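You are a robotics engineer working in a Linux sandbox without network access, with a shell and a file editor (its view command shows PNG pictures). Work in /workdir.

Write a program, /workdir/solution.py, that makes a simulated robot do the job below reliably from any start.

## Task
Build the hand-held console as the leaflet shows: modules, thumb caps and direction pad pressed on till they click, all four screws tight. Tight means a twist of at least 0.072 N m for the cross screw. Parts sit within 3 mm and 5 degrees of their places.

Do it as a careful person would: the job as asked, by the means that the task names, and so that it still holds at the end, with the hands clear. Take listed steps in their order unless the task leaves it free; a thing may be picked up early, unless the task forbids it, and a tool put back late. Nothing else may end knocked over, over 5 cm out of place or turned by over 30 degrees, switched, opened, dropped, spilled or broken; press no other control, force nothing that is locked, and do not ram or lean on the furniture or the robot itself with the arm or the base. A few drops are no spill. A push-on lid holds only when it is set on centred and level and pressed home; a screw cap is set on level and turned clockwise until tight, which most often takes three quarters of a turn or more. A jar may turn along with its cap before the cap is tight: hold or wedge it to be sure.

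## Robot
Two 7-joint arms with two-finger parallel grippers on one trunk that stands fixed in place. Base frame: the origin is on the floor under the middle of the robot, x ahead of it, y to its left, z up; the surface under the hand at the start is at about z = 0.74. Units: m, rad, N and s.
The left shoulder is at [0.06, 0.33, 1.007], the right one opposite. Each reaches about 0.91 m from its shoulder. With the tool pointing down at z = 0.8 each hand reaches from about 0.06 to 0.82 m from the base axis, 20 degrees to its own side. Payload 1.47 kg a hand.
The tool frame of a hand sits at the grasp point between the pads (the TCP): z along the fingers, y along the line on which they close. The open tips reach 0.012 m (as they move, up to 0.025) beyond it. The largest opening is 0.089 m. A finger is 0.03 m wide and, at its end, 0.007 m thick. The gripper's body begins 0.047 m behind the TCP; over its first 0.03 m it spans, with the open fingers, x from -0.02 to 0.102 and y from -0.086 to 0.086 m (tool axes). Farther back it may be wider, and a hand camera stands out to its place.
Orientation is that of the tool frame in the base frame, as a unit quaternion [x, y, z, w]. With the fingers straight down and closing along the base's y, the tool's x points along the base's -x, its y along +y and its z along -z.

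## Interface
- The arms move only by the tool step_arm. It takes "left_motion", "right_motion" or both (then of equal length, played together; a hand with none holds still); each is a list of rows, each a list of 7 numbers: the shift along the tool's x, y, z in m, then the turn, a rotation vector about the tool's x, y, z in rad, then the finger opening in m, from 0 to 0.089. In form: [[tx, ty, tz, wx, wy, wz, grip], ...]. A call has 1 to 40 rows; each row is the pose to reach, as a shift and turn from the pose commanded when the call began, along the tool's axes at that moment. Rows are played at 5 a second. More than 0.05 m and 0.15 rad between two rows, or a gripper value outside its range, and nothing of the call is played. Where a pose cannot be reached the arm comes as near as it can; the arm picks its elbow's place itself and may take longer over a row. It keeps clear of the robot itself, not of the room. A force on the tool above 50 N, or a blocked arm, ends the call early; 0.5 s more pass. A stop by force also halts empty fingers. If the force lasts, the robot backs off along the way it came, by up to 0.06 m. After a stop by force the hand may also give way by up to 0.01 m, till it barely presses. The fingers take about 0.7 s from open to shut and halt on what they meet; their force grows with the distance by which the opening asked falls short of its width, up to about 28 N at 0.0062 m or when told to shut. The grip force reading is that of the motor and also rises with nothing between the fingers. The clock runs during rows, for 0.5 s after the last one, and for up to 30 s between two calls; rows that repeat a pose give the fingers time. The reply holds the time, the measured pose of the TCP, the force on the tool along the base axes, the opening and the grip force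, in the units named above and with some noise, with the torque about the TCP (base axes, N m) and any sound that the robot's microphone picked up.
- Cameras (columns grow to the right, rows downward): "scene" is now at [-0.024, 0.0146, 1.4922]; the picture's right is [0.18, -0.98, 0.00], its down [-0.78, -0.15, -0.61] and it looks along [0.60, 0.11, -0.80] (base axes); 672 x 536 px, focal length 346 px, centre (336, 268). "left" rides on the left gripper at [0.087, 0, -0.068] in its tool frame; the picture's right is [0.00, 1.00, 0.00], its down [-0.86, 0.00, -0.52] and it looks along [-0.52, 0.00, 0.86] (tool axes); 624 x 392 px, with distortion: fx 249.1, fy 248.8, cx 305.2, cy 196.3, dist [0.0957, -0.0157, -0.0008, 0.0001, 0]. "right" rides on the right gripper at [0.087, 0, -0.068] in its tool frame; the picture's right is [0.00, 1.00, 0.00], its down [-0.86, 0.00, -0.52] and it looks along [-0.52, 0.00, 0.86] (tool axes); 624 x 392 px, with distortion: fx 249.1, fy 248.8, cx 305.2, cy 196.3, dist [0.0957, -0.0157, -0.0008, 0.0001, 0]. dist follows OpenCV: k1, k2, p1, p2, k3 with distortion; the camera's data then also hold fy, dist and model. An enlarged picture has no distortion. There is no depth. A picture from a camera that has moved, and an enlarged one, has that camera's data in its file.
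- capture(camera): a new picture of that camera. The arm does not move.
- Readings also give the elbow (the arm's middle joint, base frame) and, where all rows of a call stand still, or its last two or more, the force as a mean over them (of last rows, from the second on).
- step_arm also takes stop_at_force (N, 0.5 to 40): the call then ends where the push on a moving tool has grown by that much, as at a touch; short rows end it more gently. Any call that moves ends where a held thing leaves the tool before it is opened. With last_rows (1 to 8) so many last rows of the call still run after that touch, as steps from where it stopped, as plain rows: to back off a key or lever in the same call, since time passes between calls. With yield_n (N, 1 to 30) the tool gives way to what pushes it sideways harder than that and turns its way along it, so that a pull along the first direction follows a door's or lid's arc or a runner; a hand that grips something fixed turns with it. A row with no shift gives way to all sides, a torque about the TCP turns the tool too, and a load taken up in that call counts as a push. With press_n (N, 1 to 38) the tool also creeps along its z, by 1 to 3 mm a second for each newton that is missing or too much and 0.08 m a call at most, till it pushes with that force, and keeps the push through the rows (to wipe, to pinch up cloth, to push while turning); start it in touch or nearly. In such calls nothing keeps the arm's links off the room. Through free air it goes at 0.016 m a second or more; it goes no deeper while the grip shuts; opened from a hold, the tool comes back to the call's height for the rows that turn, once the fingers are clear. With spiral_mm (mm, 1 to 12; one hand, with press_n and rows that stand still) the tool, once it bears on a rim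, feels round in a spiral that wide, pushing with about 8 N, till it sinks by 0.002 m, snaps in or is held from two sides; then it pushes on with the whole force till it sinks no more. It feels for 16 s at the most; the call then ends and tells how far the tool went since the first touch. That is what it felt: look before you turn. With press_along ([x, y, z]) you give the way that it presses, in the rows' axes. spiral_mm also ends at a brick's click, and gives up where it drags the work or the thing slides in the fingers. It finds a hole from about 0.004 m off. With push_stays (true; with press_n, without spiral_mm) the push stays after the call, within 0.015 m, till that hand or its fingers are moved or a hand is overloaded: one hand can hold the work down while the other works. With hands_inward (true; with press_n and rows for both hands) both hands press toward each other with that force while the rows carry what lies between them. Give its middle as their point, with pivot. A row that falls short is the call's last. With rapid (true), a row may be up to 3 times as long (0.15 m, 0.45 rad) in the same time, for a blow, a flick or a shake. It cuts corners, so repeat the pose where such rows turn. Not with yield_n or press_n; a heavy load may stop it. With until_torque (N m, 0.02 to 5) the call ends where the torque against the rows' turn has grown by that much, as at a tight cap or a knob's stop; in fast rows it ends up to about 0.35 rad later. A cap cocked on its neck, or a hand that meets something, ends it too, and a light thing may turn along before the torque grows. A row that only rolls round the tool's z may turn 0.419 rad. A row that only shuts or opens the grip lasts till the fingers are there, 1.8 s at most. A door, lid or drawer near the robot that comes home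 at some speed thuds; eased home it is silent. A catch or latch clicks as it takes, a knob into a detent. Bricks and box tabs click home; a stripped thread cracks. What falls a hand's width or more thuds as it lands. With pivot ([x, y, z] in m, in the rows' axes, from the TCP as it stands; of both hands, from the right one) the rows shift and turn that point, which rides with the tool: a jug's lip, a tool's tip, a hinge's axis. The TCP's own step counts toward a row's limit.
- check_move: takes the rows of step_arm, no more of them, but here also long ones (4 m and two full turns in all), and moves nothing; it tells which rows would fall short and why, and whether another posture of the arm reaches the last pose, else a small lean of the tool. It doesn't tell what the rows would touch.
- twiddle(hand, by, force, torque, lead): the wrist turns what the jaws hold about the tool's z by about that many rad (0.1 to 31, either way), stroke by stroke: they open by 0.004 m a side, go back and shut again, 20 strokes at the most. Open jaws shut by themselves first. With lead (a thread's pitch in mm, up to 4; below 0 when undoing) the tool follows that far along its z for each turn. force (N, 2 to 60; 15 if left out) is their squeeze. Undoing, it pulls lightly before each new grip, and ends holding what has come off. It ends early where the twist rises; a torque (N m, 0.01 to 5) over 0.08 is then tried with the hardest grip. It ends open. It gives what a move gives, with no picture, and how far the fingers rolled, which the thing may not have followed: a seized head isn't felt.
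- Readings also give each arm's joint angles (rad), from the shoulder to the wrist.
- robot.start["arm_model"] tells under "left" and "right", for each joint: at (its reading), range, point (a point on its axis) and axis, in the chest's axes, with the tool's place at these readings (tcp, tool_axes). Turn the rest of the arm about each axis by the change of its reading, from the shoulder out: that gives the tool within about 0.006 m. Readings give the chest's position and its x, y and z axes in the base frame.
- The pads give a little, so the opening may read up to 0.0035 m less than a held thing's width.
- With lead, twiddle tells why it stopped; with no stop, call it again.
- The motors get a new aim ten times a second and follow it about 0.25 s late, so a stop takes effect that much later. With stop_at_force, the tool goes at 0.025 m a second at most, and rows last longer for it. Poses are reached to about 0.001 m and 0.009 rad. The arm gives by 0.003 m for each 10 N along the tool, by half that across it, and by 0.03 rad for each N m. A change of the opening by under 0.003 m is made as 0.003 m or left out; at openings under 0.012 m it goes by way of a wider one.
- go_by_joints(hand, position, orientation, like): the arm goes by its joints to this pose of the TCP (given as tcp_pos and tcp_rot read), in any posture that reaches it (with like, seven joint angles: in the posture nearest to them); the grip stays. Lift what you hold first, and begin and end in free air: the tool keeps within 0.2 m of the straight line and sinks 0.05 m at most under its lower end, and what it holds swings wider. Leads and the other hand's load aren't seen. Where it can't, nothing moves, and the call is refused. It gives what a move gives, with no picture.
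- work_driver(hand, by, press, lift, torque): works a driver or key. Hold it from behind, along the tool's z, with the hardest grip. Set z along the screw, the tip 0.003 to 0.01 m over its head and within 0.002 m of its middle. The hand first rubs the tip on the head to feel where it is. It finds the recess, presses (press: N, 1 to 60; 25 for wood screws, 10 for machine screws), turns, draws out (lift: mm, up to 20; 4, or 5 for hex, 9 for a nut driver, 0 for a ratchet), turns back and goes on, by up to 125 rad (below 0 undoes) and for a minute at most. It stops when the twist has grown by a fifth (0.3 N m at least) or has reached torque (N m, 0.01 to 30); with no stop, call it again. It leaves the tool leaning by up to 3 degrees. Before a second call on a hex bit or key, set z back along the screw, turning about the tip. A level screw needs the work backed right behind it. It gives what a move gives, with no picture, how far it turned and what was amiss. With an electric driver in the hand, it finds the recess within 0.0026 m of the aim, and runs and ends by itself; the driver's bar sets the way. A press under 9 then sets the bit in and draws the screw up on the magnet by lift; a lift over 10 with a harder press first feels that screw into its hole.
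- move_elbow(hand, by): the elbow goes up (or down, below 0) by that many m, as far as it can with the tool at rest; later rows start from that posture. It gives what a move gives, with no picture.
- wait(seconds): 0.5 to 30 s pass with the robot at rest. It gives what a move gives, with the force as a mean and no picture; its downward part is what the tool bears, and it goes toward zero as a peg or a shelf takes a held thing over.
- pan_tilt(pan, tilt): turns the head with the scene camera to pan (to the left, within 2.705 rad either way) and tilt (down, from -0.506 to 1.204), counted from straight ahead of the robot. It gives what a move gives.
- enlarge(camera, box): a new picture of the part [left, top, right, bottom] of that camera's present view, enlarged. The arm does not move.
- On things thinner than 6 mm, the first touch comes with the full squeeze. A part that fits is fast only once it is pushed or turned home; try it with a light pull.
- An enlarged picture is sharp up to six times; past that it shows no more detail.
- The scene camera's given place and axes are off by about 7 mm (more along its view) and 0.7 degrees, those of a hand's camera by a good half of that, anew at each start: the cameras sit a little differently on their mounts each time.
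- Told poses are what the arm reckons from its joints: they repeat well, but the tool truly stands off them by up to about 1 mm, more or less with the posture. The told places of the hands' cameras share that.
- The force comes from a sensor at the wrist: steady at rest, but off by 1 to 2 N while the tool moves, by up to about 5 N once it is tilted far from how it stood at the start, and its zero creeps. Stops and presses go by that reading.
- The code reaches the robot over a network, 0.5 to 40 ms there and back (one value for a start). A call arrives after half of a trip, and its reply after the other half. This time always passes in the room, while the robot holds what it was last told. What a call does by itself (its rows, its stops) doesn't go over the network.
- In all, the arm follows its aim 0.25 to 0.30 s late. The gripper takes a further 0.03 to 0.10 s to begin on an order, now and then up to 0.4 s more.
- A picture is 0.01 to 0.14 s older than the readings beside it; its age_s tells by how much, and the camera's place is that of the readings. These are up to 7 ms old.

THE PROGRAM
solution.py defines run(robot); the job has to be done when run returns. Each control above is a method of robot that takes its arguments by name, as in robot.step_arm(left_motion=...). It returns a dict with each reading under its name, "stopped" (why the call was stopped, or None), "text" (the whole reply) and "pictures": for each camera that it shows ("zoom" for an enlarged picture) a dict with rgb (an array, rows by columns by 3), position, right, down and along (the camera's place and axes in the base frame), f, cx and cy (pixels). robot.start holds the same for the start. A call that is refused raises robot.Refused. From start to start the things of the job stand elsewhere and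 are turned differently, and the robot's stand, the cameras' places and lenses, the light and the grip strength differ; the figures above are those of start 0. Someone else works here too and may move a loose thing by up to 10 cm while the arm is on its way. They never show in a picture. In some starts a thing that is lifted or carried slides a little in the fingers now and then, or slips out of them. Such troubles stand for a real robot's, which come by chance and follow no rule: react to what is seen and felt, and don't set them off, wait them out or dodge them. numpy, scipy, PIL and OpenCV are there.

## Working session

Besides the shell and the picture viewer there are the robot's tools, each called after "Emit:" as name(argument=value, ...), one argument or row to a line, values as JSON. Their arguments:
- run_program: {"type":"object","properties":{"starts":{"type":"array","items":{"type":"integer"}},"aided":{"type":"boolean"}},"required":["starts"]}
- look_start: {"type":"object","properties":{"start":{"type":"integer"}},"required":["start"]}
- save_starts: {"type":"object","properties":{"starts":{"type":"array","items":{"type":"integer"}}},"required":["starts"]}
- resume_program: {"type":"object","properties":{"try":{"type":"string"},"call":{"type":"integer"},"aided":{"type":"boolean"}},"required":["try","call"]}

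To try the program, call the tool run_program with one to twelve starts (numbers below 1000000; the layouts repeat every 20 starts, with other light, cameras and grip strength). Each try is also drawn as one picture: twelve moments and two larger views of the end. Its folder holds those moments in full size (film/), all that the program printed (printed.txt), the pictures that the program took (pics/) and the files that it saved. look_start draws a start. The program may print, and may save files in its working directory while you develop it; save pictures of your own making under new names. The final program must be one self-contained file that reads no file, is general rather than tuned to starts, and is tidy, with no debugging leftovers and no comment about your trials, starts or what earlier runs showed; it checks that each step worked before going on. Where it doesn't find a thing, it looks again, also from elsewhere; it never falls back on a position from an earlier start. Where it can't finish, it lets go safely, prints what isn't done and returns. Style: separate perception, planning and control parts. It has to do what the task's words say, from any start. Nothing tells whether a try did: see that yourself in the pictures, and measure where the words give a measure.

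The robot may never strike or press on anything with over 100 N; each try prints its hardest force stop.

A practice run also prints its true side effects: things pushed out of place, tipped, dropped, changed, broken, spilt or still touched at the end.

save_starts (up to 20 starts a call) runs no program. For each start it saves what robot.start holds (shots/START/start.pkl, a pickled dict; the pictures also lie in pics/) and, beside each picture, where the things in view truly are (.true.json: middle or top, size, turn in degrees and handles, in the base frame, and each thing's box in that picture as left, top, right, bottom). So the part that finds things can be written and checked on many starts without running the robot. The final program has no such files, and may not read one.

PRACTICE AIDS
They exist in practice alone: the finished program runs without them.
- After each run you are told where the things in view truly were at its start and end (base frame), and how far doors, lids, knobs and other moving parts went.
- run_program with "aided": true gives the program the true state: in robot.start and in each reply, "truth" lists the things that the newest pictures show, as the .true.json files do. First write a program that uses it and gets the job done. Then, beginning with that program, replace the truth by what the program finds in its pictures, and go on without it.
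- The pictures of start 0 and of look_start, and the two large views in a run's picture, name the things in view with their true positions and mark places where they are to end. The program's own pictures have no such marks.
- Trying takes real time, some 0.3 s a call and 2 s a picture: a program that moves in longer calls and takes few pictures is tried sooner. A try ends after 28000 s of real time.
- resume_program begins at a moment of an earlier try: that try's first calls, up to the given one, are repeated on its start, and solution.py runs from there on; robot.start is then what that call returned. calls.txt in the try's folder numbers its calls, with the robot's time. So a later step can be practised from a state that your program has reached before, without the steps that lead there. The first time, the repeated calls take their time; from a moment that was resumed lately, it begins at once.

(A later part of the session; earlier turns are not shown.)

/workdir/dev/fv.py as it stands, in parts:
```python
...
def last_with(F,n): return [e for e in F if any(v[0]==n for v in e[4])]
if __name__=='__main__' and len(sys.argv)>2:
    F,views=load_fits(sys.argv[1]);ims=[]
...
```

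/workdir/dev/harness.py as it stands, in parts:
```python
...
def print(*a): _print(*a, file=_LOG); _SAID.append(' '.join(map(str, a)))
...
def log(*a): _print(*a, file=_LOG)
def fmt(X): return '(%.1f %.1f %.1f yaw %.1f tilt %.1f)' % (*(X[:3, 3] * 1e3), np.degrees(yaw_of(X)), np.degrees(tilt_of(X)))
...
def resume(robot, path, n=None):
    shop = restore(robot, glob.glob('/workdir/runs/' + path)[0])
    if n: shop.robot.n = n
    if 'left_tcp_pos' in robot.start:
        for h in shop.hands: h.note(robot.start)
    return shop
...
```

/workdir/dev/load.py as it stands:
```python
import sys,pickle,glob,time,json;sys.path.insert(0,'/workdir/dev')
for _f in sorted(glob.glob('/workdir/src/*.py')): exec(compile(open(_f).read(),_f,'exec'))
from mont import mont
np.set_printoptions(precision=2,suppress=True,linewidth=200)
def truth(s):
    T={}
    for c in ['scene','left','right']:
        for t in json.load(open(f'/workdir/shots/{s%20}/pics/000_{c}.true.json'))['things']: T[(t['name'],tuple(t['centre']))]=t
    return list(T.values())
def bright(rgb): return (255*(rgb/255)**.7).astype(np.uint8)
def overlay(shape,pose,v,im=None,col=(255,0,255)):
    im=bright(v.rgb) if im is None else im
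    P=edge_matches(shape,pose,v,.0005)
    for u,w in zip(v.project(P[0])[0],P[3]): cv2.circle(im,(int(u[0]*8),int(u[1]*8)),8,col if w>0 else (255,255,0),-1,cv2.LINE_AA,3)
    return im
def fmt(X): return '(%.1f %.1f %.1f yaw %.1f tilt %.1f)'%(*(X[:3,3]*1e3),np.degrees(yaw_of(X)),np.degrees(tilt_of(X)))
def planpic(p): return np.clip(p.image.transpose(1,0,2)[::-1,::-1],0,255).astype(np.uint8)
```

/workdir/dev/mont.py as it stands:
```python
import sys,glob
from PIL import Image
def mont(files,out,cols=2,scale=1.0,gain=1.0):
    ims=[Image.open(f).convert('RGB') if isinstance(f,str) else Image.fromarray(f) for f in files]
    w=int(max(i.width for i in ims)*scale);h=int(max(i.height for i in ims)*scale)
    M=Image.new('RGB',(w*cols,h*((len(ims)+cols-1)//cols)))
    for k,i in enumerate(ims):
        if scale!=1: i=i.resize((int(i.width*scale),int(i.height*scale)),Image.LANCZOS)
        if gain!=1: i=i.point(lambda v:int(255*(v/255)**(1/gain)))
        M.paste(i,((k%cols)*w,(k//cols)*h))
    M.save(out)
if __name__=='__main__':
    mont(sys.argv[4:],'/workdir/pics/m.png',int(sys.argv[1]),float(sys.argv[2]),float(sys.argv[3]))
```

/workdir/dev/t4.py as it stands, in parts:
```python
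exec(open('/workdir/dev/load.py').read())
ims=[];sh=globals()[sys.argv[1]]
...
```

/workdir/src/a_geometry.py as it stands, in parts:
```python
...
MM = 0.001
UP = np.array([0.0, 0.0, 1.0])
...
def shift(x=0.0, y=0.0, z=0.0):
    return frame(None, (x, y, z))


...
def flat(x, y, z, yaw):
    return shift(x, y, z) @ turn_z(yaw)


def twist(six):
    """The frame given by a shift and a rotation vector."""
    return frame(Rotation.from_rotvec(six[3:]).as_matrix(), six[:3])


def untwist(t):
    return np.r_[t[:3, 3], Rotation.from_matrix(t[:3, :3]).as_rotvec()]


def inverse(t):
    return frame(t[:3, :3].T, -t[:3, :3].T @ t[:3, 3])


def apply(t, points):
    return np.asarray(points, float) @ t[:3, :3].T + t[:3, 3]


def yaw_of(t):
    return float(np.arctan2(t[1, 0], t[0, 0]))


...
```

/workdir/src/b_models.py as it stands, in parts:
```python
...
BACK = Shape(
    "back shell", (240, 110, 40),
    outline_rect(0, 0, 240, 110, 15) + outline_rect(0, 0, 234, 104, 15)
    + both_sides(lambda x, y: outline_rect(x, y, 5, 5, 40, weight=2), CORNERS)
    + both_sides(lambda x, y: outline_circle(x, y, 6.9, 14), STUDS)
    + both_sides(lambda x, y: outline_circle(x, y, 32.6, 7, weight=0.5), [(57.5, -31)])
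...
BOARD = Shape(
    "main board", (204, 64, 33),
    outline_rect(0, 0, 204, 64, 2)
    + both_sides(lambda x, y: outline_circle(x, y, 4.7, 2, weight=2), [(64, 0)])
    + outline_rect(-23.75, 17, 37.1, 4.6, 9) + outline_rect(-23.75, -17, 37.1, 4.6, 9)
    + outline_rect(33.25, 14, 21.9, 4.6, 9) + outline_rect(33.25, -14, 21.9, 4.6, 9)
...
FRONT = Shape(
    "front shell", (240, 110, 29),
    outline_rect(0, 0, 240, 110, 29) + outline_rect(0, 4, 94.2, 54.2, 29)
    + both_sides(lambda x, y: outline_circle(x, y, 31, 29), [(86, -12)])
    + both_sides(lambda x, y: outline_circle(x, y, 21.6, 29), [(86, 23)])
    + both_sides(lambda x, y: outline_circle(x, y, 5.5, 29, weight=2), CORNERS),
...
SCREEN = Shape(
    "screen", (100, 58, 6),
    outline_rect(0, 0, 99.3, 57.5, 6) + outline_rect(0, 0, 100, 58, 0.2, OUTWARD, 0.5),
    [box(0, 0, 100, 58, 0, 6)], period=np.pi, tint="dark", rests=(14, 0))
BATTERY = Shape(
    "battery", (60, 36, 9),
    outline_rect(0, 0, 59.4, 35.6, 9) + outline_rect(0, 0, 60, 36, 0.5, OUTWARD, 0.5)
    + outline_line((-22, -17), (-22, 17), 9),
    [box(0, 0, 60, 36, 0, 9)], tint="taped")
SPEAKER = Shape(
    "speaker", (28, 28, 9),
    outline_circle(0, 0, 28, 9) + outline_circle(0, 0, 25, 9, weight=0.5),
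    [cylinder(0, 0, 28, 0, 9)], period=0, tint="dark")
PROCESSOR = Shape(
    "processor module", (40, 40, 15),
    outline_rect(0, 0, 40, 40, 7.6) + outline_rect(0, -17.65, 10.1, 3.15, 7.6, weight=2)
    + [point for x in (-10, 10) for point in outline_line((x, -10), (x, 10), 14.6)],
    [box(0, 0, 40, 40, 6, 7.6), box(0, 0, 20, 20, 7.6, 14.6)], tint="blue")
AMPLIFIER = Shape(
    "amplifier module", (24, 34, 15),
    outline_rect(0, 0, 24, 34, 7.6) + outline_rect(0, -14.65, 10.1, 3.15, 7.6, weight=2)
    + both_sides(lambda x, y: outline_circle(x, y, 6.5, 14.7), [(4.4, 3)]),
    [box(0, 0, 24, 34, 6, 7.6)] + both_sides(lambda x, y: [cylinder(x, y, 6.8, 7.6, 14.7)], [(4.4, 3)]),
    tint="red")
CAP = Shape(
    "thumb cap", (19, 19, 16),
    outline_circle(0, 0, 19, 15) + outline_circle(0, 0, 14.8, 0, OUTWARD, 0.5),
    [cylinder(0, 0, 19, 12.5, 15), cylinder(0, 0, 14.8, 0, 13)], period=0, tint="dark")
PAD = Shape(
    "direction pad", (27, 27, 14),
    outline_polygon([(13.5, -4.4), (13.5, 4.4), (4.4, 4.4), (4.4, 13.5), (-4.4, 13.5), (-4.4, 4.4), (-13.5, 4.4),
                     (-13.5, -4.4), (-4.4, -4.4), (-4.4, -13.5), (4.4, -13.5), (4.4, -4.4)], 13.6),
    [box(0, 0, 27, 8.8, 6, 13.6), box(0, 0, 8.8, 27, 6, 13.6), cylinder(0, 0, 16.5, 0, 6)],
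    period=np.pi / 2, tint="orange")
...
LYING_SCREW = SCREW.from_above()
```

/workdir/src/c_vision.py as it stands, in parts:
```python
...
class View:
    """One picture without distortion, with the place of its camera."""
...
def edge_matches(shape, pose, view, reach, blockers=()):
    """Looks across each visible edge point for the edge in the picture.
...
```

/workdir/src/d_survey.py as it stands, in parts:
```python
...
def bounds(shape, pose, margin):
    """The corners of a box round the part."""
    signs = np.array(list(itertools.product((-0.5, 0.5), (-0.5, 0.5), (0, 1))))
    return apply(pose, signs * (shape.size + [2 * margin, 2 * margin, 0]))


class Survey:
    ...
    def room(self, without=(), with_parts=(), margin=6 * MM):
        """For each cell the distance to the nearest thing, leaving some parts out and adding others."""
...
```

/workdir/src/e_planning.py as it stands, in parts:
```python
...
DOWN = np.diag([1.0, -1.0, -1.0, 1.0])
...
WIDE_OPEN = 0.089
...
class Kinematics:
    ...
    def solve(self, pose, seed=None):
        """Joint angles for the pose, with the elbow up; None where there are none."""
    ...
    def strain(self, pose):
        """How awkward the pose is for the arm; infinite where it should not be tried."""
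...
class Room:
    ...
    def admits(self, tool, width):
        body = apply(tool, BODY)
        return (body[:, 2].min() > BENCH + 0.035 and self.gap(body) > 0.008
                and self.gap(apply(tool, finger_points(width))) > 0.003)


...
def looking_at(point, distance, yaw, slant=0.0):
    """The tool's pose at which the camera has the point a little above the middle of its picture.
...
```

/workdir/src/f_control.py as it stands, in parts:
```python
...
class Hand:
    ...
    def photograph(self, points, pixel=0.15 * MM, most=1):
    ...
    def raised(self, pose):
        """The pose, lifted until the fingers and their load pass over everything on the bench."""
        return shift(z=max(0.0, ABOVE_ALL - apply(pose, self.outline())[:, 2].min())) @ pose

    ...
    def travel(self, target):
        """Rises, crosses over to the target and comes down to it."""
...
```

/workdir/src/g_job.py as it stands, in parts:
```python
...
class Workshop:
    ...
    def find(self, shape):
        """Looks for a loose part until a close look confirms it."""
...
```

```bash
cd /workdir && cut -c1-220 runs/013_start0/log.txt | head -24; grep -A8 "> pick" runs/012_start0/log.txt | cut -c1-200;  python3 dev/fv.py 013 $(grep "settle_fit battery" runs/013_start0/log.txt | head -1 | grep -o "\[[0-9, ]*\]" | head -1 | tr -d '[],')
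```

```text
['stopped', 'text', 'time', 'left_tcp_pos', 'left_tcp_rot', 'left_force', 'left_moment', 'left_grip_width', 'left_grasp_force', 'left_joint angles', 'left_elbow', 'right_tcp_pos', 'right_tcp_rot', 'right_force', 'right_m
  #158 t185 r0.7 step r 4x[ -0.36  -2.41 -52.43   0.     0.     0.    30.  ]  p [540.   51.  833.1] F [-0.3  0.1 -0.1] M [-0.02 -0.04 -0.01] w29.7 g0  
> inspect back shell (571.9 108.4 737.9 yaw -91.7 tilt 0.3)   [2s]
  #159 t187 r0.5 go_b r [ 0.69  0.32  0.02  1.93 -0.01  0.52  0.01]  p [529.3  72.1 913.2] F [0.2 0.3 0.1] M [-0.03  0.01 -0.01] w29.7 g0  
  #160 t188 r0.4 step r 2x[ 0.  0.  0.  0.  0.  0. 89.]  p [529.4  72.7 914.2] F [0.5 0.4 0.1] M [-0.04  0.04 -0.01] w88.9 g0  
    recognise back shell [161, 162] (572.1 111.3 738.0 yaw -91.9 tilt 0.2) q0.89 s688 rating 0.89 moved 
    best_turn back shell [163, 164] (572.0 111.3 737.9 yaw -91.9 tilt 0.1) q0.88 s502 rating 0.88 moved [-0.03 -0.1  -0.02 -0.67 -1.83 -0.01]
> install battery [6s]
> find battery [6s]
> candidates battery [6s]
> inspect battery (386.2 -46.9 739.2 yaw 126.7 tilt 0.7)  [7s]
  #165 t193 r1.0 go_b r [ 0.82 -0.13  0.05  2.68 -0.71  0.43  1.49]  p [330.2 -46.8 835.5] F [ 0.2  0.2 -0.4] M [-0.01 -0.01  0.  ] w88.9 g0  
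    recognise battery [166, 167] (384.0 -46.0 735.1 yaw 127.2 tilt 0.2) q0.95 s195 rating 0.95 moved 
    best_turn battery [168, 169] (384.0 -46.0 734.9 yaw 127.2 tilt 0.2) q0.94 s156 rating 0.94 moved [ 0.02 -0.02 -0.26  0.08  1.04  0.1 ]
> choose battery (384.0 -46.0 734.9 yaw 127.2 tilt 0.2)    [10s]
> pick right battery (384.0 -46.0 734.9 yaw 127.2 tilt 0.2)  [10s]
> first_within_reach right  [10s]
  #170 t196 r1.0 go_b r [ 0.85 -0.03 -0.12  2.55 -0.02  0.62  0.1 ]  p [344.3 -75.8 820. ] F [ 0.4  0.  -0.5] M [0.01 0.05 0.  ] w88.9 g0  
  #171 t197 r0.4 step r 2x[ 0.  0.  0.  0.  0.  0. 72.]  p [344.3 -75.8 820. ] F [ 0.1 -0.1 -0.4] M [0.02 0.01 0.  ] w71.9 g0  
    track battery [172] (383.3 -46.6 735.7 yaw 127.1 tilt 0.2) q1.00 s103  moved [-0.07  0.95  0.81 -1.23 -3.99 -0.76]
  #173 t198 r0.3 step r 1x[ 0.01  0.04 -5.41  0.    0.    0.   72.  ]  p [344.3 -75.7 825.4] F [ 0.  -0.2 -0.4] M [ 0.04 -0.01  0.  ] w71.9 g0  
  #174 t199 r0.3 step r 2x[49.84  0.18  0.24 11.55 -0.47 -3.7  72.  ]  p [384.7 -44.9 825. ] F [-0.2 -0.2 -0.1] M [ 0.04 -0.04  0.  ] w71.9 g0  
  #175 t201 r0.8 step r 5x[-0.92  0.69 46.34  0.17  2.04  5.16 72.  ] {'stop_at_force': 5} p [383.3 -46.2 778.5] F [-0.5 -0.3 -0.2] M [ 0.05 -0.07  0.01] w71.9 g0  
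    settle_fit battery [172, 176] (383.6 -46.6 736.3 yaw 127.2 tilt 0.8) q0.62 s135  moved [ -0.15  -0.25   0.64 -12.13   1.57   0.51]
> pick right battery (384.0 -46.0 734.9 yaw 127.2 tilt 0.3)  [10s]
  #170 t196 r1.1 go_b r [ 0.84 -0.02 -0.11  2.55 -0.01  0.62  0.1 ]  p [344.9 -74.9 819.8] F [ 0.3 -0.2 -0.5] M [0.02 0.03 0.  ] w88.9 g0  
  #171 t197 r0.6 step r 2x[ 0.  0.  0.  0.  0.  0. 72.]  p [344.  -75.  819.8] F [ 0.1 -0.2 -0.4] M [0.03 0.01 0.  ] w71.9 g0  
    track battery [172] (383.5 -46.7 735.6 yaw 127.1 tilt 0.3) q1.00 s103  moved [-0.35  0.84  0.75 -1.34 -4.22 -0.58]
  #173 t198 r0.3 step r 1x[ 0.    0.03 -5.52  0.    0.    0.   72.  ]  p [344.6 -75.4 826.2] F [-0.1 -0.2 -0.4] M [ 0.03 -0.02  0.  ] w71.9 g0  
  #174 t199 r0.3 step r 2x[49.51  0.38  0.96  9.35  0.49 -1.2  72.  ]  p [384.  -45.5 824.1] F [-0.1  0.1 -0.1] M [ 0.   -0.02  0.  ] w71.9 g0  
  #175 t201 r0.7 step r 5x[ 0.33  0.77 45.45 -1.42  7.42  0.67 72.  ] {'stop_at_force': 5} p [384.9 -46.1 778.8] F [ 0.  -0.1  0.1] M [ 0.01 -0.01  0.  ] w71.9 g0  
    settle_fit battery [172, 176] (383.7 -46.6 736.2 yaw 127.1 tilt 0.8) q0.68 s148  moved [ -0.04  -0.22   0.53 -10.88  -3.37   0.24]
    settle_fit battery [176] (384.0 -46.6 736.4 yaw 127.7 tilt 1.3) q0.53 s61  moved [ -0.08  -0.23   0.26  -0.27 -11.07  10.03]
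```

View /workdir/pics/m.png

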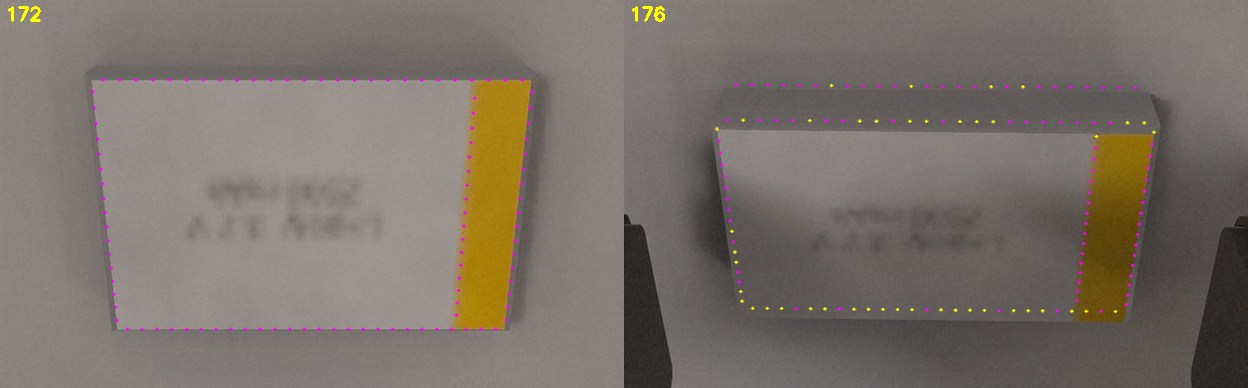

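```bash
cd /workdir && cat > dev/m4.py <<'E'
def main(robot):
    shop = resume(robot, '011*/ck_setup.pkl')
    data = {}
    for shape in (SPEAKER, BATTERY, AMPLIFIER, CAP, PAD, LYING_SCREW, PROCESSOR, BOARD, SCREEN, FRONT):
        try:
            pose = shop.find(shape)
        except Setback as e:
            print(shape.name, e); continue
        hand = next(h for h in shop.hands if not h.parked)
        top = pose[:3, 3] + [0, 0, shape.size[2]]
        d = 0.15 if shape.radius < 0.07 else 0.2
        poses = [hand.raised(looking_at(top, d, yaw_of(pose) + yaw, slant)) for slant in (0, 0.45) for yaw in np.arange(4) * np.pi / 2 + 0.2]
        poses += [shift(z=0.015) @ flat(*top, yaw_of(pose) + k * np.pi / 2) @ DOWN @ shift(z=-0.012) for k in range(4) if shape.radius < 0.07]
        poses = [p for p in poses if shop.room.admits(p, WIDE_OPEN) and hand.arm.strain(p) < 2.5]
        views = []
        for tool in sorted(poses, key=lambda p: hand.arm.solve(p)[6]):
            try:
                hand.travel(tool)
                views += [(v.picture, v.mount, v.covers) for v in hand.photograph(bounds(shape, pose, 0.004), most=2)]
            except Setback as e: log(e)
        data[shape.name] = (pose, hand.bench, views)
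        print(shape.name, hand.side, len(views), fmt(pose))
    pickle.dump(data, open('/workdir/dev/multi.pkl', 'wb')) if os.access('/workdir/dev', os.W_OK) else pickle.dump(data, open('multi.pkl', 'wb'))
E
./mk m4
```

```text
(no output)
```

Emit:
resume_program(
  try="011_start0",
  call=79,
)

```text
start 0: the program ran to its end; ended at 448 s after 352 calls; force stops 0; side effects: none; picture: runs/014_start0/film.png
truly, at the start (base frame, m): beige back shell middle [0.573, 0.107, 0.76], turned -92.0 degrees; silver flat battery middle [0.385, -0.046, 0.745], turned 127.0 degrees; green main board middle [0.687, 0.122, 0.77], turned -90.0 degrees; black screen middle [0.632, 0.345, 0.757], turned -59.0 degrees; teal front shell middle [0.445, 0.411, 0.754], turned -63.0 degrees; round speaker middle [0.665, -0.201, 0.744], turned 134.0 degrees; round speaker middle [0.461, -0.31, 0.744], turned 36.0 degrees; blue processor module middle [0.424, 0.12, 0.747], turned -41.0 degrees; red amplifier module middle [0.542, -0.322, 0.747], turned -96.0 degrees; black thumb cap middle [0.591, -0.218, 0.748], turned -160.0 degrees; black thumb cap middle [0.413, -0.238, 0.748], turned -40.0 degrees; orange direction pad middle [0.518, -0.083, 0.747], turned 12.0 degrees; cross screw middle [0.656, -0.18, 0.744], turned 110.0 degrees; cross screw middle [0.765, -0.036, 0.744], turned -73.0 degrees; cross screw middle [0.606, -0.064, 0.744], turned 72.0 degrees; screw block middle [0.654, -0.085, 0.747], turned -90.0 degrees
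truly, at the end (base frame, m): beige back shell middle [0.573, 0.108, 0.76], turned -92.0 degrees; silver flat battery middle [0.385, -0.046, 0.745], turned 127.0 degrees; green main board middle [0.687, 0.122, 0.77], turned -90.0 degrees; black screen middle [0.632, 0.345, 0.757], turned -59.0 degrees; teal front shell middle [0.445, 0.411, 0.754], turned -63.0 degrees; round speaker middle [0.665, -0.201, 0.744], turned 134.0 degrees; round speaker middle [0.461, -0.31, 0.744], turned 36.0 degrees; blue processor module middle [0.424, 0.12, 0.747], turned -41.0 degrees; red amplifier module middle [0.542, -0.322, 0.747], turned -96.0 degrees; black thumb cap middle [0.591, -0.218, 0.748], turned -160.0 degrees; black thumb cap middle [0.413, -0.238, 0.748], turned -40.0 degrees; orange direction pad middle [0.518, -0.083, 0.747], turned 12.0 degrees; cross screw middle [0.656, -0.18, 0.744], turned 110.0 degrees; cross screw middle [0.606, -0.064, 0.744], turned 72.0 degrees; black memory chip middle [0.524, 0.63, 0.745], turned 0.0 degrees; orange beeper middle [0.609, 0.63, 0.749], turned -90.0 degrees
speaker right 9 (460.0 -309.9 737.7 yaw -0.0 tilt 0.0)
battery right 16 (384.0 -46.0 734.9 yaw 127.2 tilt 0.2)
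amplifier module right 9 (540.9 -321.6 738.5 yaw -95.6 tilt 0.0)
thumb cap right 9 (412.0 -237.9 738.0 yaw 0.0 tilt 0.0)
direction pad right 10 (516.8 -82.6 738.0 yaw 13.1 tilt 0.0)
screw left 9 (606.7 -68.4 739.3 yaw -110.6 tilt 0.0)
processor module left 13 (425.6 118.7 740.1 yaw -41.1 tilt 0.2)
main board left 12 (688.2 121.0 753.7 yaw -89.8 tilt 0.1)
screen left 24 (633.2 344.0 754.2 yaw 121.0 tilt 0.3)
front shell left 14 (446.8 410.0 739.7 yaw -63.5 tilt 0.1)
```

```bash
cd /workdir && ls dev/multi.pkl runs/014_start0/*.pkl 2>/dev/null; [ -f runs/014_start0/multi.pkl ] && cp runs/014_start0/multi.pkl dev/; cat > dev/refine.py <<'E'
exec(open('/workdir/dev/load.py').read())
import copy
D=pickle.load(open('/workdir/dev/multi.pkl','rb'))
SH={s.name:s for s in (SPEAKER,BATTERY,AMPLIFIER,CAP,PAD,PROCESSOR,BOARD,SCREEN,FRONT,BACK)}
def groups(s):
    g=[0];P,N=s.points,s.normals
    for k in range(1,len(P)):
        ang=np.arccos(np.clip(N[k]@N[k-1],-1,1));d=np.linalg.norm(P[k]-P[k-1])
        prev=np.linalg.norm(P[k-1]-P[k-2]) if k>1 and g[-1]==g[-2] else d
        g.append(g[-1]+(ang>0.7 or abs(P[k,2]-P[k-1,2])>1e-6 or abs(d-prev)>1e-5 or s.seen[k]!=s.seen[k-1]))
    return np.array(g)
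def refine(name,show=True):
    pose,bench,V=D[name];s=copy.copy(SH[name]);s.points=s.points.copy();views=[View(*v) for v in V]
    g=groups(s);G=g.max()+1;P0=s.points.copy();off=np.zeros((G,2))
    eyes=np.unique(np.round([v.eye for v in views],3),axis=0,return_inverse=True)[1].ravel();E=eyes.max()+1;vs=np.zeros((E,3))
    rest=s.rests[np.argmin(np.abs(bench+s.rests-pose[2,3]))]
    pose=flat(pose[0,3],pose[1,3],bench+rest,yaw_of(pose));start=pose
    for reach in np.array([2,1.5,1.2,1,.8,.6,.5,.4,.4])*MM:
        J=[];m=[];w=[];cnt=np.zeros(G);sup=np.zeros(G)
        for v,e in zip(views,eyes):
            X=shift(*vs[e])@pose
            pts,sl,mi,we,_=edge_matches(s,X,v,reach)
            if not len(pts): continue
            loc=apply(inverse(X),pts);idx=np.argmin(np.linalg.norm(loc[:,None]-s.points,axis=2),axis=1);l=sl@X[:3,:3]
            j=np.zeros((len(pts),6+2*G+3*E));j[:,:6]=np.c_[l,np.cross(loc,l)];r=np.arange(len(pts))
            j[r,6+2*g[idx]]=(l*s.normals[idx]).sum(1);j[r,7+2*g[idx]]=l[:,2];j[:,6+2*G+3*e:9+2*G+3*e]=sl
            J.append(j);m.append(mi);w.append(we);np.add.at(cnt,g[idx],1);np.add.at(sup,g[idx],(we>0)*(abs(mi)<.25*MM))
        J,m,w=np.vstack(J),np.concatenate(m),np.concatenate(w)
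        st=1/np.r_[.003,.003,.0003,.002,.002,(.05 if s.period else 1e-4),np.full(2*G,.0007),np.full(3*E,.0003)]**2
        gone=np.r_[untwist(inverse(start)@pose),off.ravel(),vs.ravel()];c=np.zeros(len(st));sc=max(reach/3,.1*MM)
        for _ in range(6):
            r=w/(1+((m-J@c)/sc)**2)/(2*sc)**2;c=np.linalg.solve((J.T*r)@J+np.diag(st),(J.T*r)@m-st*gone)
        pose=pose@twist(c[:6]);off+=c[6:6+2*G].reshape(-1,2);vs+=c[6+2*G:].reshape(-1,3)
        s.points=P0+s.normals*off[g,:1]+UP*off[g,1:]
    print(name,fmt(pose),'bench %.1f'%(bench*1e3),'view shifts rms',np.sqrt((vs**2).mean(0))*1e3)
    for k in range(G):
        p=P0[g==k]*1e3;n=s.normals[g==k];circle=np.ptp(n,axis=0).max()>.1
        print('  ',('circle d%.1f'%(2*np.linalg.norm(p[0]-p.mean(0))) if circle else 'line n%s'%np.round(n[0,:2]).astype(int)),np.round(p.mean(0),1),'out %.2f up %.2f'%tuple(off[k]*1e3),'agree %.2f'%(sup[k]/max(cnt[k],1)))
    return s,pose,views,vs,eyes
if __name__=='__main__':
    ims=[]
    for n in sys.argv[1:]:
        name=[k for k in SH if k.startswith(n)][0];s,pose,views,vs,eyes=refine(name)
        for k in np.linspace(0,len(views)-1,3).astype(int): ims.append(overlay(s,shift(*vs[eyes[k]])@pose,views[k]))
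    mont(ims,'/workdir/pics/m.png',3,.75)
E
python3 dev/refine.py sp ba th sc
```

```text
dev/multi.pkl
runs/014_start0/fits.pkl
speaker (460.0 -309.8 738.2 yaw 0.0 tilt 0.0) bench 738.1 view shifts rms [0.27 0.17 0.06]
   circle d28.0 [-0. -0.  9.] out -0.07 up 0.35 agree 1.00
   circle d25.0 [-0.  0.  9.] out -0.10 up 0.40 agree 0.92
battery (384.0 -46.0 738.5 yaw 127.2 tilt 0.0) bench 738.1 view shifts rms [0.2  0.14 0.14]
   line n[ 0 -1] [ -0.  -17.8   9. ] out -0.38 up 0.80 agree 0.99
   line n[1 0] [29.7  0.   9. ] out 0.15 up -0.17 agree 0.96
   line n[0 1] [ 0.  17.8  9. ] out -0.37 up 0.66 agree 0.99
   line n[-1  0] [-29.7   0.    9. ] out 0.42 up -0.05 agree 0.94
   line n[ 0 -1] [  0.  -18.    0.5] out 0.01 up -0.22 agree 0.96
   line n[1 0] [30.   0.   0.5] out -0.12 up -0.02 agree 0.87
   line n[0 1] [-0.  18.   0.5] out 0.00 up 0.00 agree 0.00
   line n[-1  0] [-30.   -0.    0.5] out 0.04 up -0.01 agree 0.63
   line n[1 0] [-22.   0.   9.] out 0.43 up 0.98 agree 0.93
thumb cap (412.0 -237.8 738.3 yaw -0.0 tilt 0.0) bench 738.1 view shifts rms [0.25 0.28 0.1 ]
   circle d19.0 [-0.  0. 15.] out -0.03 up 0.60 agree 0.97
   circle d14.8 [-0. -0.  0.] out -0.00 up 0.53 agree 1.00
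screen (633.0 343.9 753.7 yaw 121.0 tilt 0.0) bench 739.2 view shifts rms [0.17 0.17 0.14]
   line n[ 0 -1] [ -0.  -28.8   6. ] out -0.04 up 0.53 agree 1.00
   line n[1 0] [49.7  0.   6. ] out -0.08 up 0.53 agree 1.00
   line n[0 1] [ 0.  28.8  6. ] out -0.03 up 0.48 agree 0.99
   line n[-1  0] [-49.7  -0.    6. ] out -0.09 up 0.61 agree 1.00
   line n[ 0 -1] [  0.  -29.    0.2] out 0.01 up 0.27 agree 0.99
   line n[1 0] [50.  -0.   0.2] out -0.14 up 0.06 agree 0.96
   line n[0 1] [-0.  29.   0.2] out 0.01 up 0.26 agree 0.96
   line n[-1  0] [-50.    0.    0.2] out -0.13 up 0.05 agree 0.96
```

View /workdir/pics/m.png

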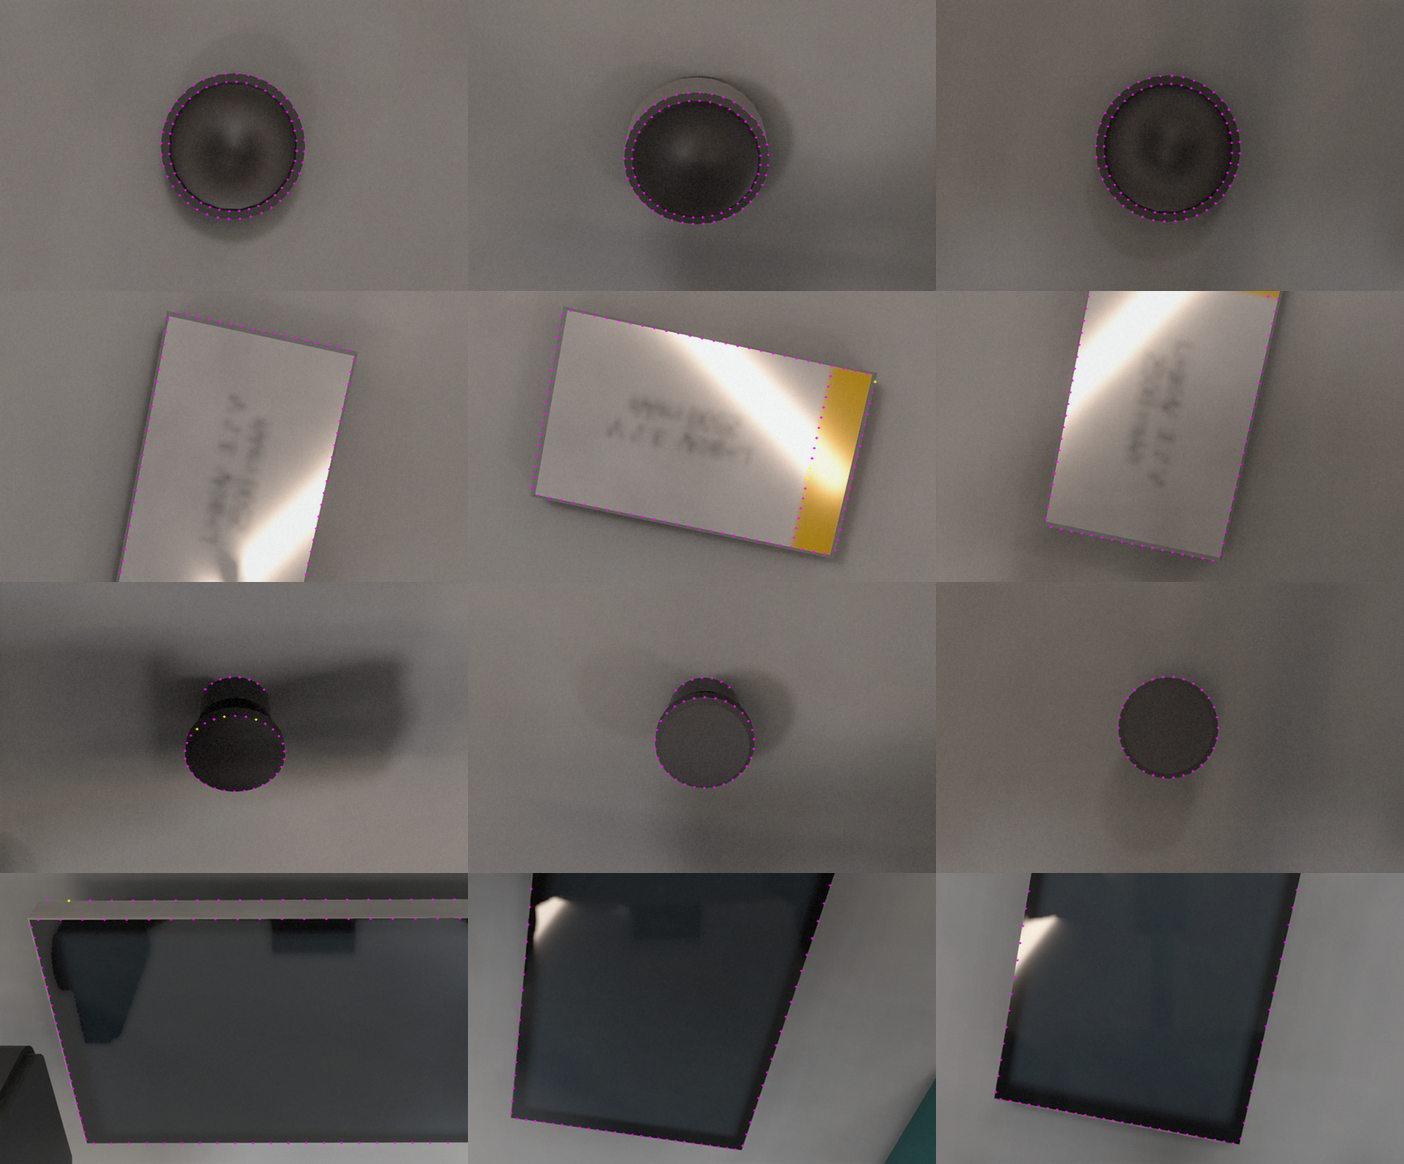

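```bash
cd /workdir && python3 dev/refine.py am pro di main fr
```

```text
amplifier module (541.1 -321.8 738.6 yaw -95.7 tilt 0.0) bench 738.1 view shifts rms [0.27 0.17 0.12]
   line n[ 0 -1] [  0.  -17.    7.6] out 0.05 up 0.26 agree 0.98
   line n[1 0] [12.   0.   7.6] out 0.02 up 0.25 agree 0.97
   line n[0 1] [-0.  17.   7.6] out -0.05 up 0.26 agree 1.00
   line n[-1  0] [-12.    0.    7.6] out 0.01 up 0.28 agree 0.96
   line n[ 0 -1] [  0.  -16.2   7.6] out -0.11 up 0.47 agree 0.98
   line n[1 0] [  5.  -14.7   7.6] out 0.03 up 0.42 agree 1.00
   line n[0 1] [  0.  -13.1   7.6] out 0.07 up 0.46 agree 0.98
   line n[-1  0] [ -5.  -14.7   7.6] out 0.01 up 0.40 agree 1.00
   circle d6.5 [-4.4  3.  14.7] out 0.22 up 0.02 agree 0.93
   circle d6.5 [ 4.4  3.  14.7] out 0.21 up 0.05 agree 0.92
processor module (425.7 118.8 739.7 yaw -41.1 tilt 0.0) bench 739.2 view shifts rms [0.24 0.13 0.1 ]
   line n[ 0 -1] [  0.  -20.    7.6] out 0.07 up 0.34 agree 0.99
   line n[1 0] [20.   0.   7.6] out 0.04 up 0.34 agree 0.96
   line n[0 1] [-0.  20.   7.6] out -0.08 up 0.37 agree 1.00
   line n[-1  0] [-20.   -0.    7.6] out 0.00 up 0.30 agree 1.00
   line n[ 0 -1] [  0.  -19.2   7.6] out -0.09 up 0.55 agree 1.00
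   line n[1 0] [  5.  -17.6   7.6] out 0.04 up 0.44 agree 1.00
   line n[0 1] [  0.  -16.1   7.6] out 0.07 up 0.54 agree 0.98
   line n[-1  0] [ -5.  -17.6   7.6] out 0.00 up 0.48 agree 1.00
   line n[1 0] [-10.    0.   14.6] out -0.12 up -0.79 agree 0.85
   line n[1 0] [10.   0.  14.6] out 0.05 up 0.37 agree 0.99
direction pad (517.0 -82.6 738.8 yaw 13.0 tilt 0.0) bench 738.1 view shifts rms [0.22 0.2  0.1 ]
   line n[1 0] [13.5  0.  13.6] out -0.02 up -0.14 agree 1.00
   line n[0 1] [ 9.   4.4 13.6] out -0.09 up 0.58 agree 0.97
   line n[1 0] [ 4.4  9.  13.6] out -0.15 up 0.61 agree 1.00
   line n[0 1] [ 0.  13.5 13.6] out 0.01 up -0.13 agree 1.00
   line n[-1  0] [-4.4  9.  13.6] out -0.14 up 0.55 agree 1.00
   line n[0 1] [-9.   4.4 13.6] out -0.07 up 0.55 agree 0.93
   line n[-1  0] [-13.5   0.   13.6] out -0.02 up -0.16 agree 1.00
   line n[ 0 -1] [-9.  -4.4 13.6] out -0.08 up 0.55 agree 1.00
   line n[-1  0] [-4.4 -9.  13.6] out -0.10 up 0.54 agree 0.97
   line n[ 0 -1] [  0.  -13.5  13.6] out 0.01 up -0.14 agree 1.00
   line n[1 0] [ 4.4 -9.  13.6] out -0.09 up 0.55 agree 0.97
   line n[ 0 -1] [ 9.  -4.4 13.6] out -0.07 up 0.56 agree 1.00
main board (688.3 120.9 753.7 yaw -89.7 tilt 0.1) bench 739.2 view shifts rms [0.21 0.27 0.1 ]
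   line n[ 0 -1] [ -0. -32.   2.] out 0.21 up -0.65 agree 0.95
   line n[1 0] [102.  -0.   2.] out -0.06 up 0.11 agree 0.93
   line n[0 1] [ 0. 32.  2.] out 0.02 up -0.21 agree 0.92
   line n[-1  0] [-102.    0.    2.] out -0.05 up 0.04 agree 0.94
   circle d4.7 [-64.   0.   2.] out -0.12 up 0.06 agree 0.99
   circle d4.7 [64.  0.  2.] out -0.10 up 0.16 agree 1.00
   line n[ 0 -1] [-23.8  14.7   9. ] out 0.24 up 0.11 agree 0.97
   line n[1 0] [-5.2 17.   9. ] out 0.10 up -0.19 agree 0.83
   line n[0 1] [-23.7  19.3   9. ] out 0.10 up -0.32 agree 0.96
   line n[-1  0] [-42.3  17.    9. ] out -0.10 up 0.41 agree 0.61
   line n[ 0 -1] [-23.8 -19.3   9. ] out 0.19 up 0.23 agree 0.60
   line n[1 0] [ -5.2 -17.    9. ] out 0.15 up -0.11 agree 0.78
   line n[0 1] [-23.7 -14.7   9. ] out 0.07 up -0.38 agree 0.78
   line n[-1  0] [-42.3 -17.    9. ] out 0.37 up -0.07 agree 0.44
   line n[ 0 -1] [33.2 11.7  9. ] out 0.19 up 0.04 agree 0.82
   line n[1 0] [44.2 14.   9. ] out -0.35 up -0.20 agree 0.61
   line n[0 1] [33.3 16.3  9. ] out 0.11 up -0.17 agree 0.90
   line n[-1  0] [22.3 14.   9. ] out 0.25 up 0.04 agree 0.78
   line n[ 0 -1] [ 33.2 -16.3   9. ] out -0.83 up 0.36 agree 0.91
   line n[1 0] [ 44.2 -14.    9. ] out -0.16 up 0.12 agree 0.83
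   line n[0 1] [ 33.3 -11.7   9. ] out 0.10 up -0.24 agree 0.81
   line n[-1  0] [ 22.3 -14.    9. ] out 0.17 up -0.24 agree 0.80
   line n[ 0 -1] [  7.9 -13.   11.2] out -0.16 up 0.15 agree 0.88
   line n[1 0] [14.8  0.  11.2] out 0.17 up 0.37 agree 1.00
   line n[0 1] [ 7.9 13.  11.2] out -0.02 up -0.00 agree 1.00
   line n[-1  0] [ 1.  -0.  11.2] out -0.07 up 0.46 agree 1.00
   line n[ 0 -1] [-86.   11.1  13.5] out -0.27 up 0.58 agree 0.98
   line n[1 0] [-78.   19.   13.5] out -0.12 up 0.09 agree 0.46
   line n[0 1] [-86.   26.9  13.5] out -0.10 up 0.77 agree 0.92
   line n[-1  0] [-94.   19.   13.5] out 0.04 up 0.36 agree 0.86
   line n[ 0 -1] [86.  11.1 13.5] out -0.26 up 0.90 agree 0.94
   line n[1 0] [94.  19.  13.5] out 0.06 up 0.42 agree 0.87
   line n[0 1] [86.  26.9 13.5] out 0.05 up 0.30 agree 0.80
   line n[-1  0] [78.  19.  13.5] out -0.26 up -0.17 agree 1.00
   circle d18.0 [-86.  -16.   10.4] out 0.05 up 0.09 agree 0.97
   circle d10.0 [-86.  -16.   22.4] out -0.00 up 0.08 agree 0.85
   circle d28.7 [ 86.  -16.   26.4] out 0.34 up -1.45 agree 0.40
   circle d8.5 [86.  -8.4 32.3] out 0.04 up 0.19 agree 0.99
   circle d8.5 [ 86.  -23.6  32.3] out 0.02 up 0.16 agree 1.00
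   circle d8.5 [ 78.4 -16.   32.3] out 0.00 up 0.20 agree 0.99
   circle d8.5 [ 93.6 -16.   32.3] out -0.02 up 0.14 agree 0.95
front shell (447.0 409.9 739.3 yaw -63.4 tilt 0.1) bench 739.2 view shifts rms [0.22 0.18 0.14]
   line n[ 0 -1] [  0. -55.  29.] out -0.08 up 0.04 agree 0.87
   line n[1 0] [120.   0.  29.] out 0.16 up -0.24 agree 0.99
   line n[0 1] [-0. 55. 29.] out -0.14 up -0.00 agree 0.80
   line n[-1  0] [-120.    0.   29.] out 0.16 up -0.37 agree 1.00
   line n[ 0 -1] [  0.  -23.1  29. ] out -0.02 up -0.08 agree 0.81
   line n[1 0] [47.1  4.  29. ] out 0.12 up 0.26 agree 0.80
   line n[0 1] [-0.  31.1 29. ] out -0.05 up 0.03 agree 0.89
   line n[-1  0] [-47.1   4.   29. ] out -0.13 up 0.26 agree 0.93
   circle d31.0 [-86. -12.  29.] out 0.00 up -0.04 agree 0.79
   circle d31.0 [ 86. -12.  29.] out -0.00 up 0.13 agree 0.75
   circle d21.6 [-86.  23.  29.] out 0.09 up 0.09 agree 0.79
   circle d21.6 [86. 23. 29.] out 0.04 up 0.13 agree 0.74
   circle d5.5 [-110.6  -45.6   29. ] out -0.05 up 0.10 agree 0.95
   circle d5.5 [110.6 -45.6  29. ] out -0.01 up 0.22 agree 0.89
   circle d5.5 [-110.6   45.6   29. ] out 0.00 up 0.11 agree 0.95
   circle d5.5 [110.6  45.6  29. ] out -0.03 up 0.21 agree 1.00
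```

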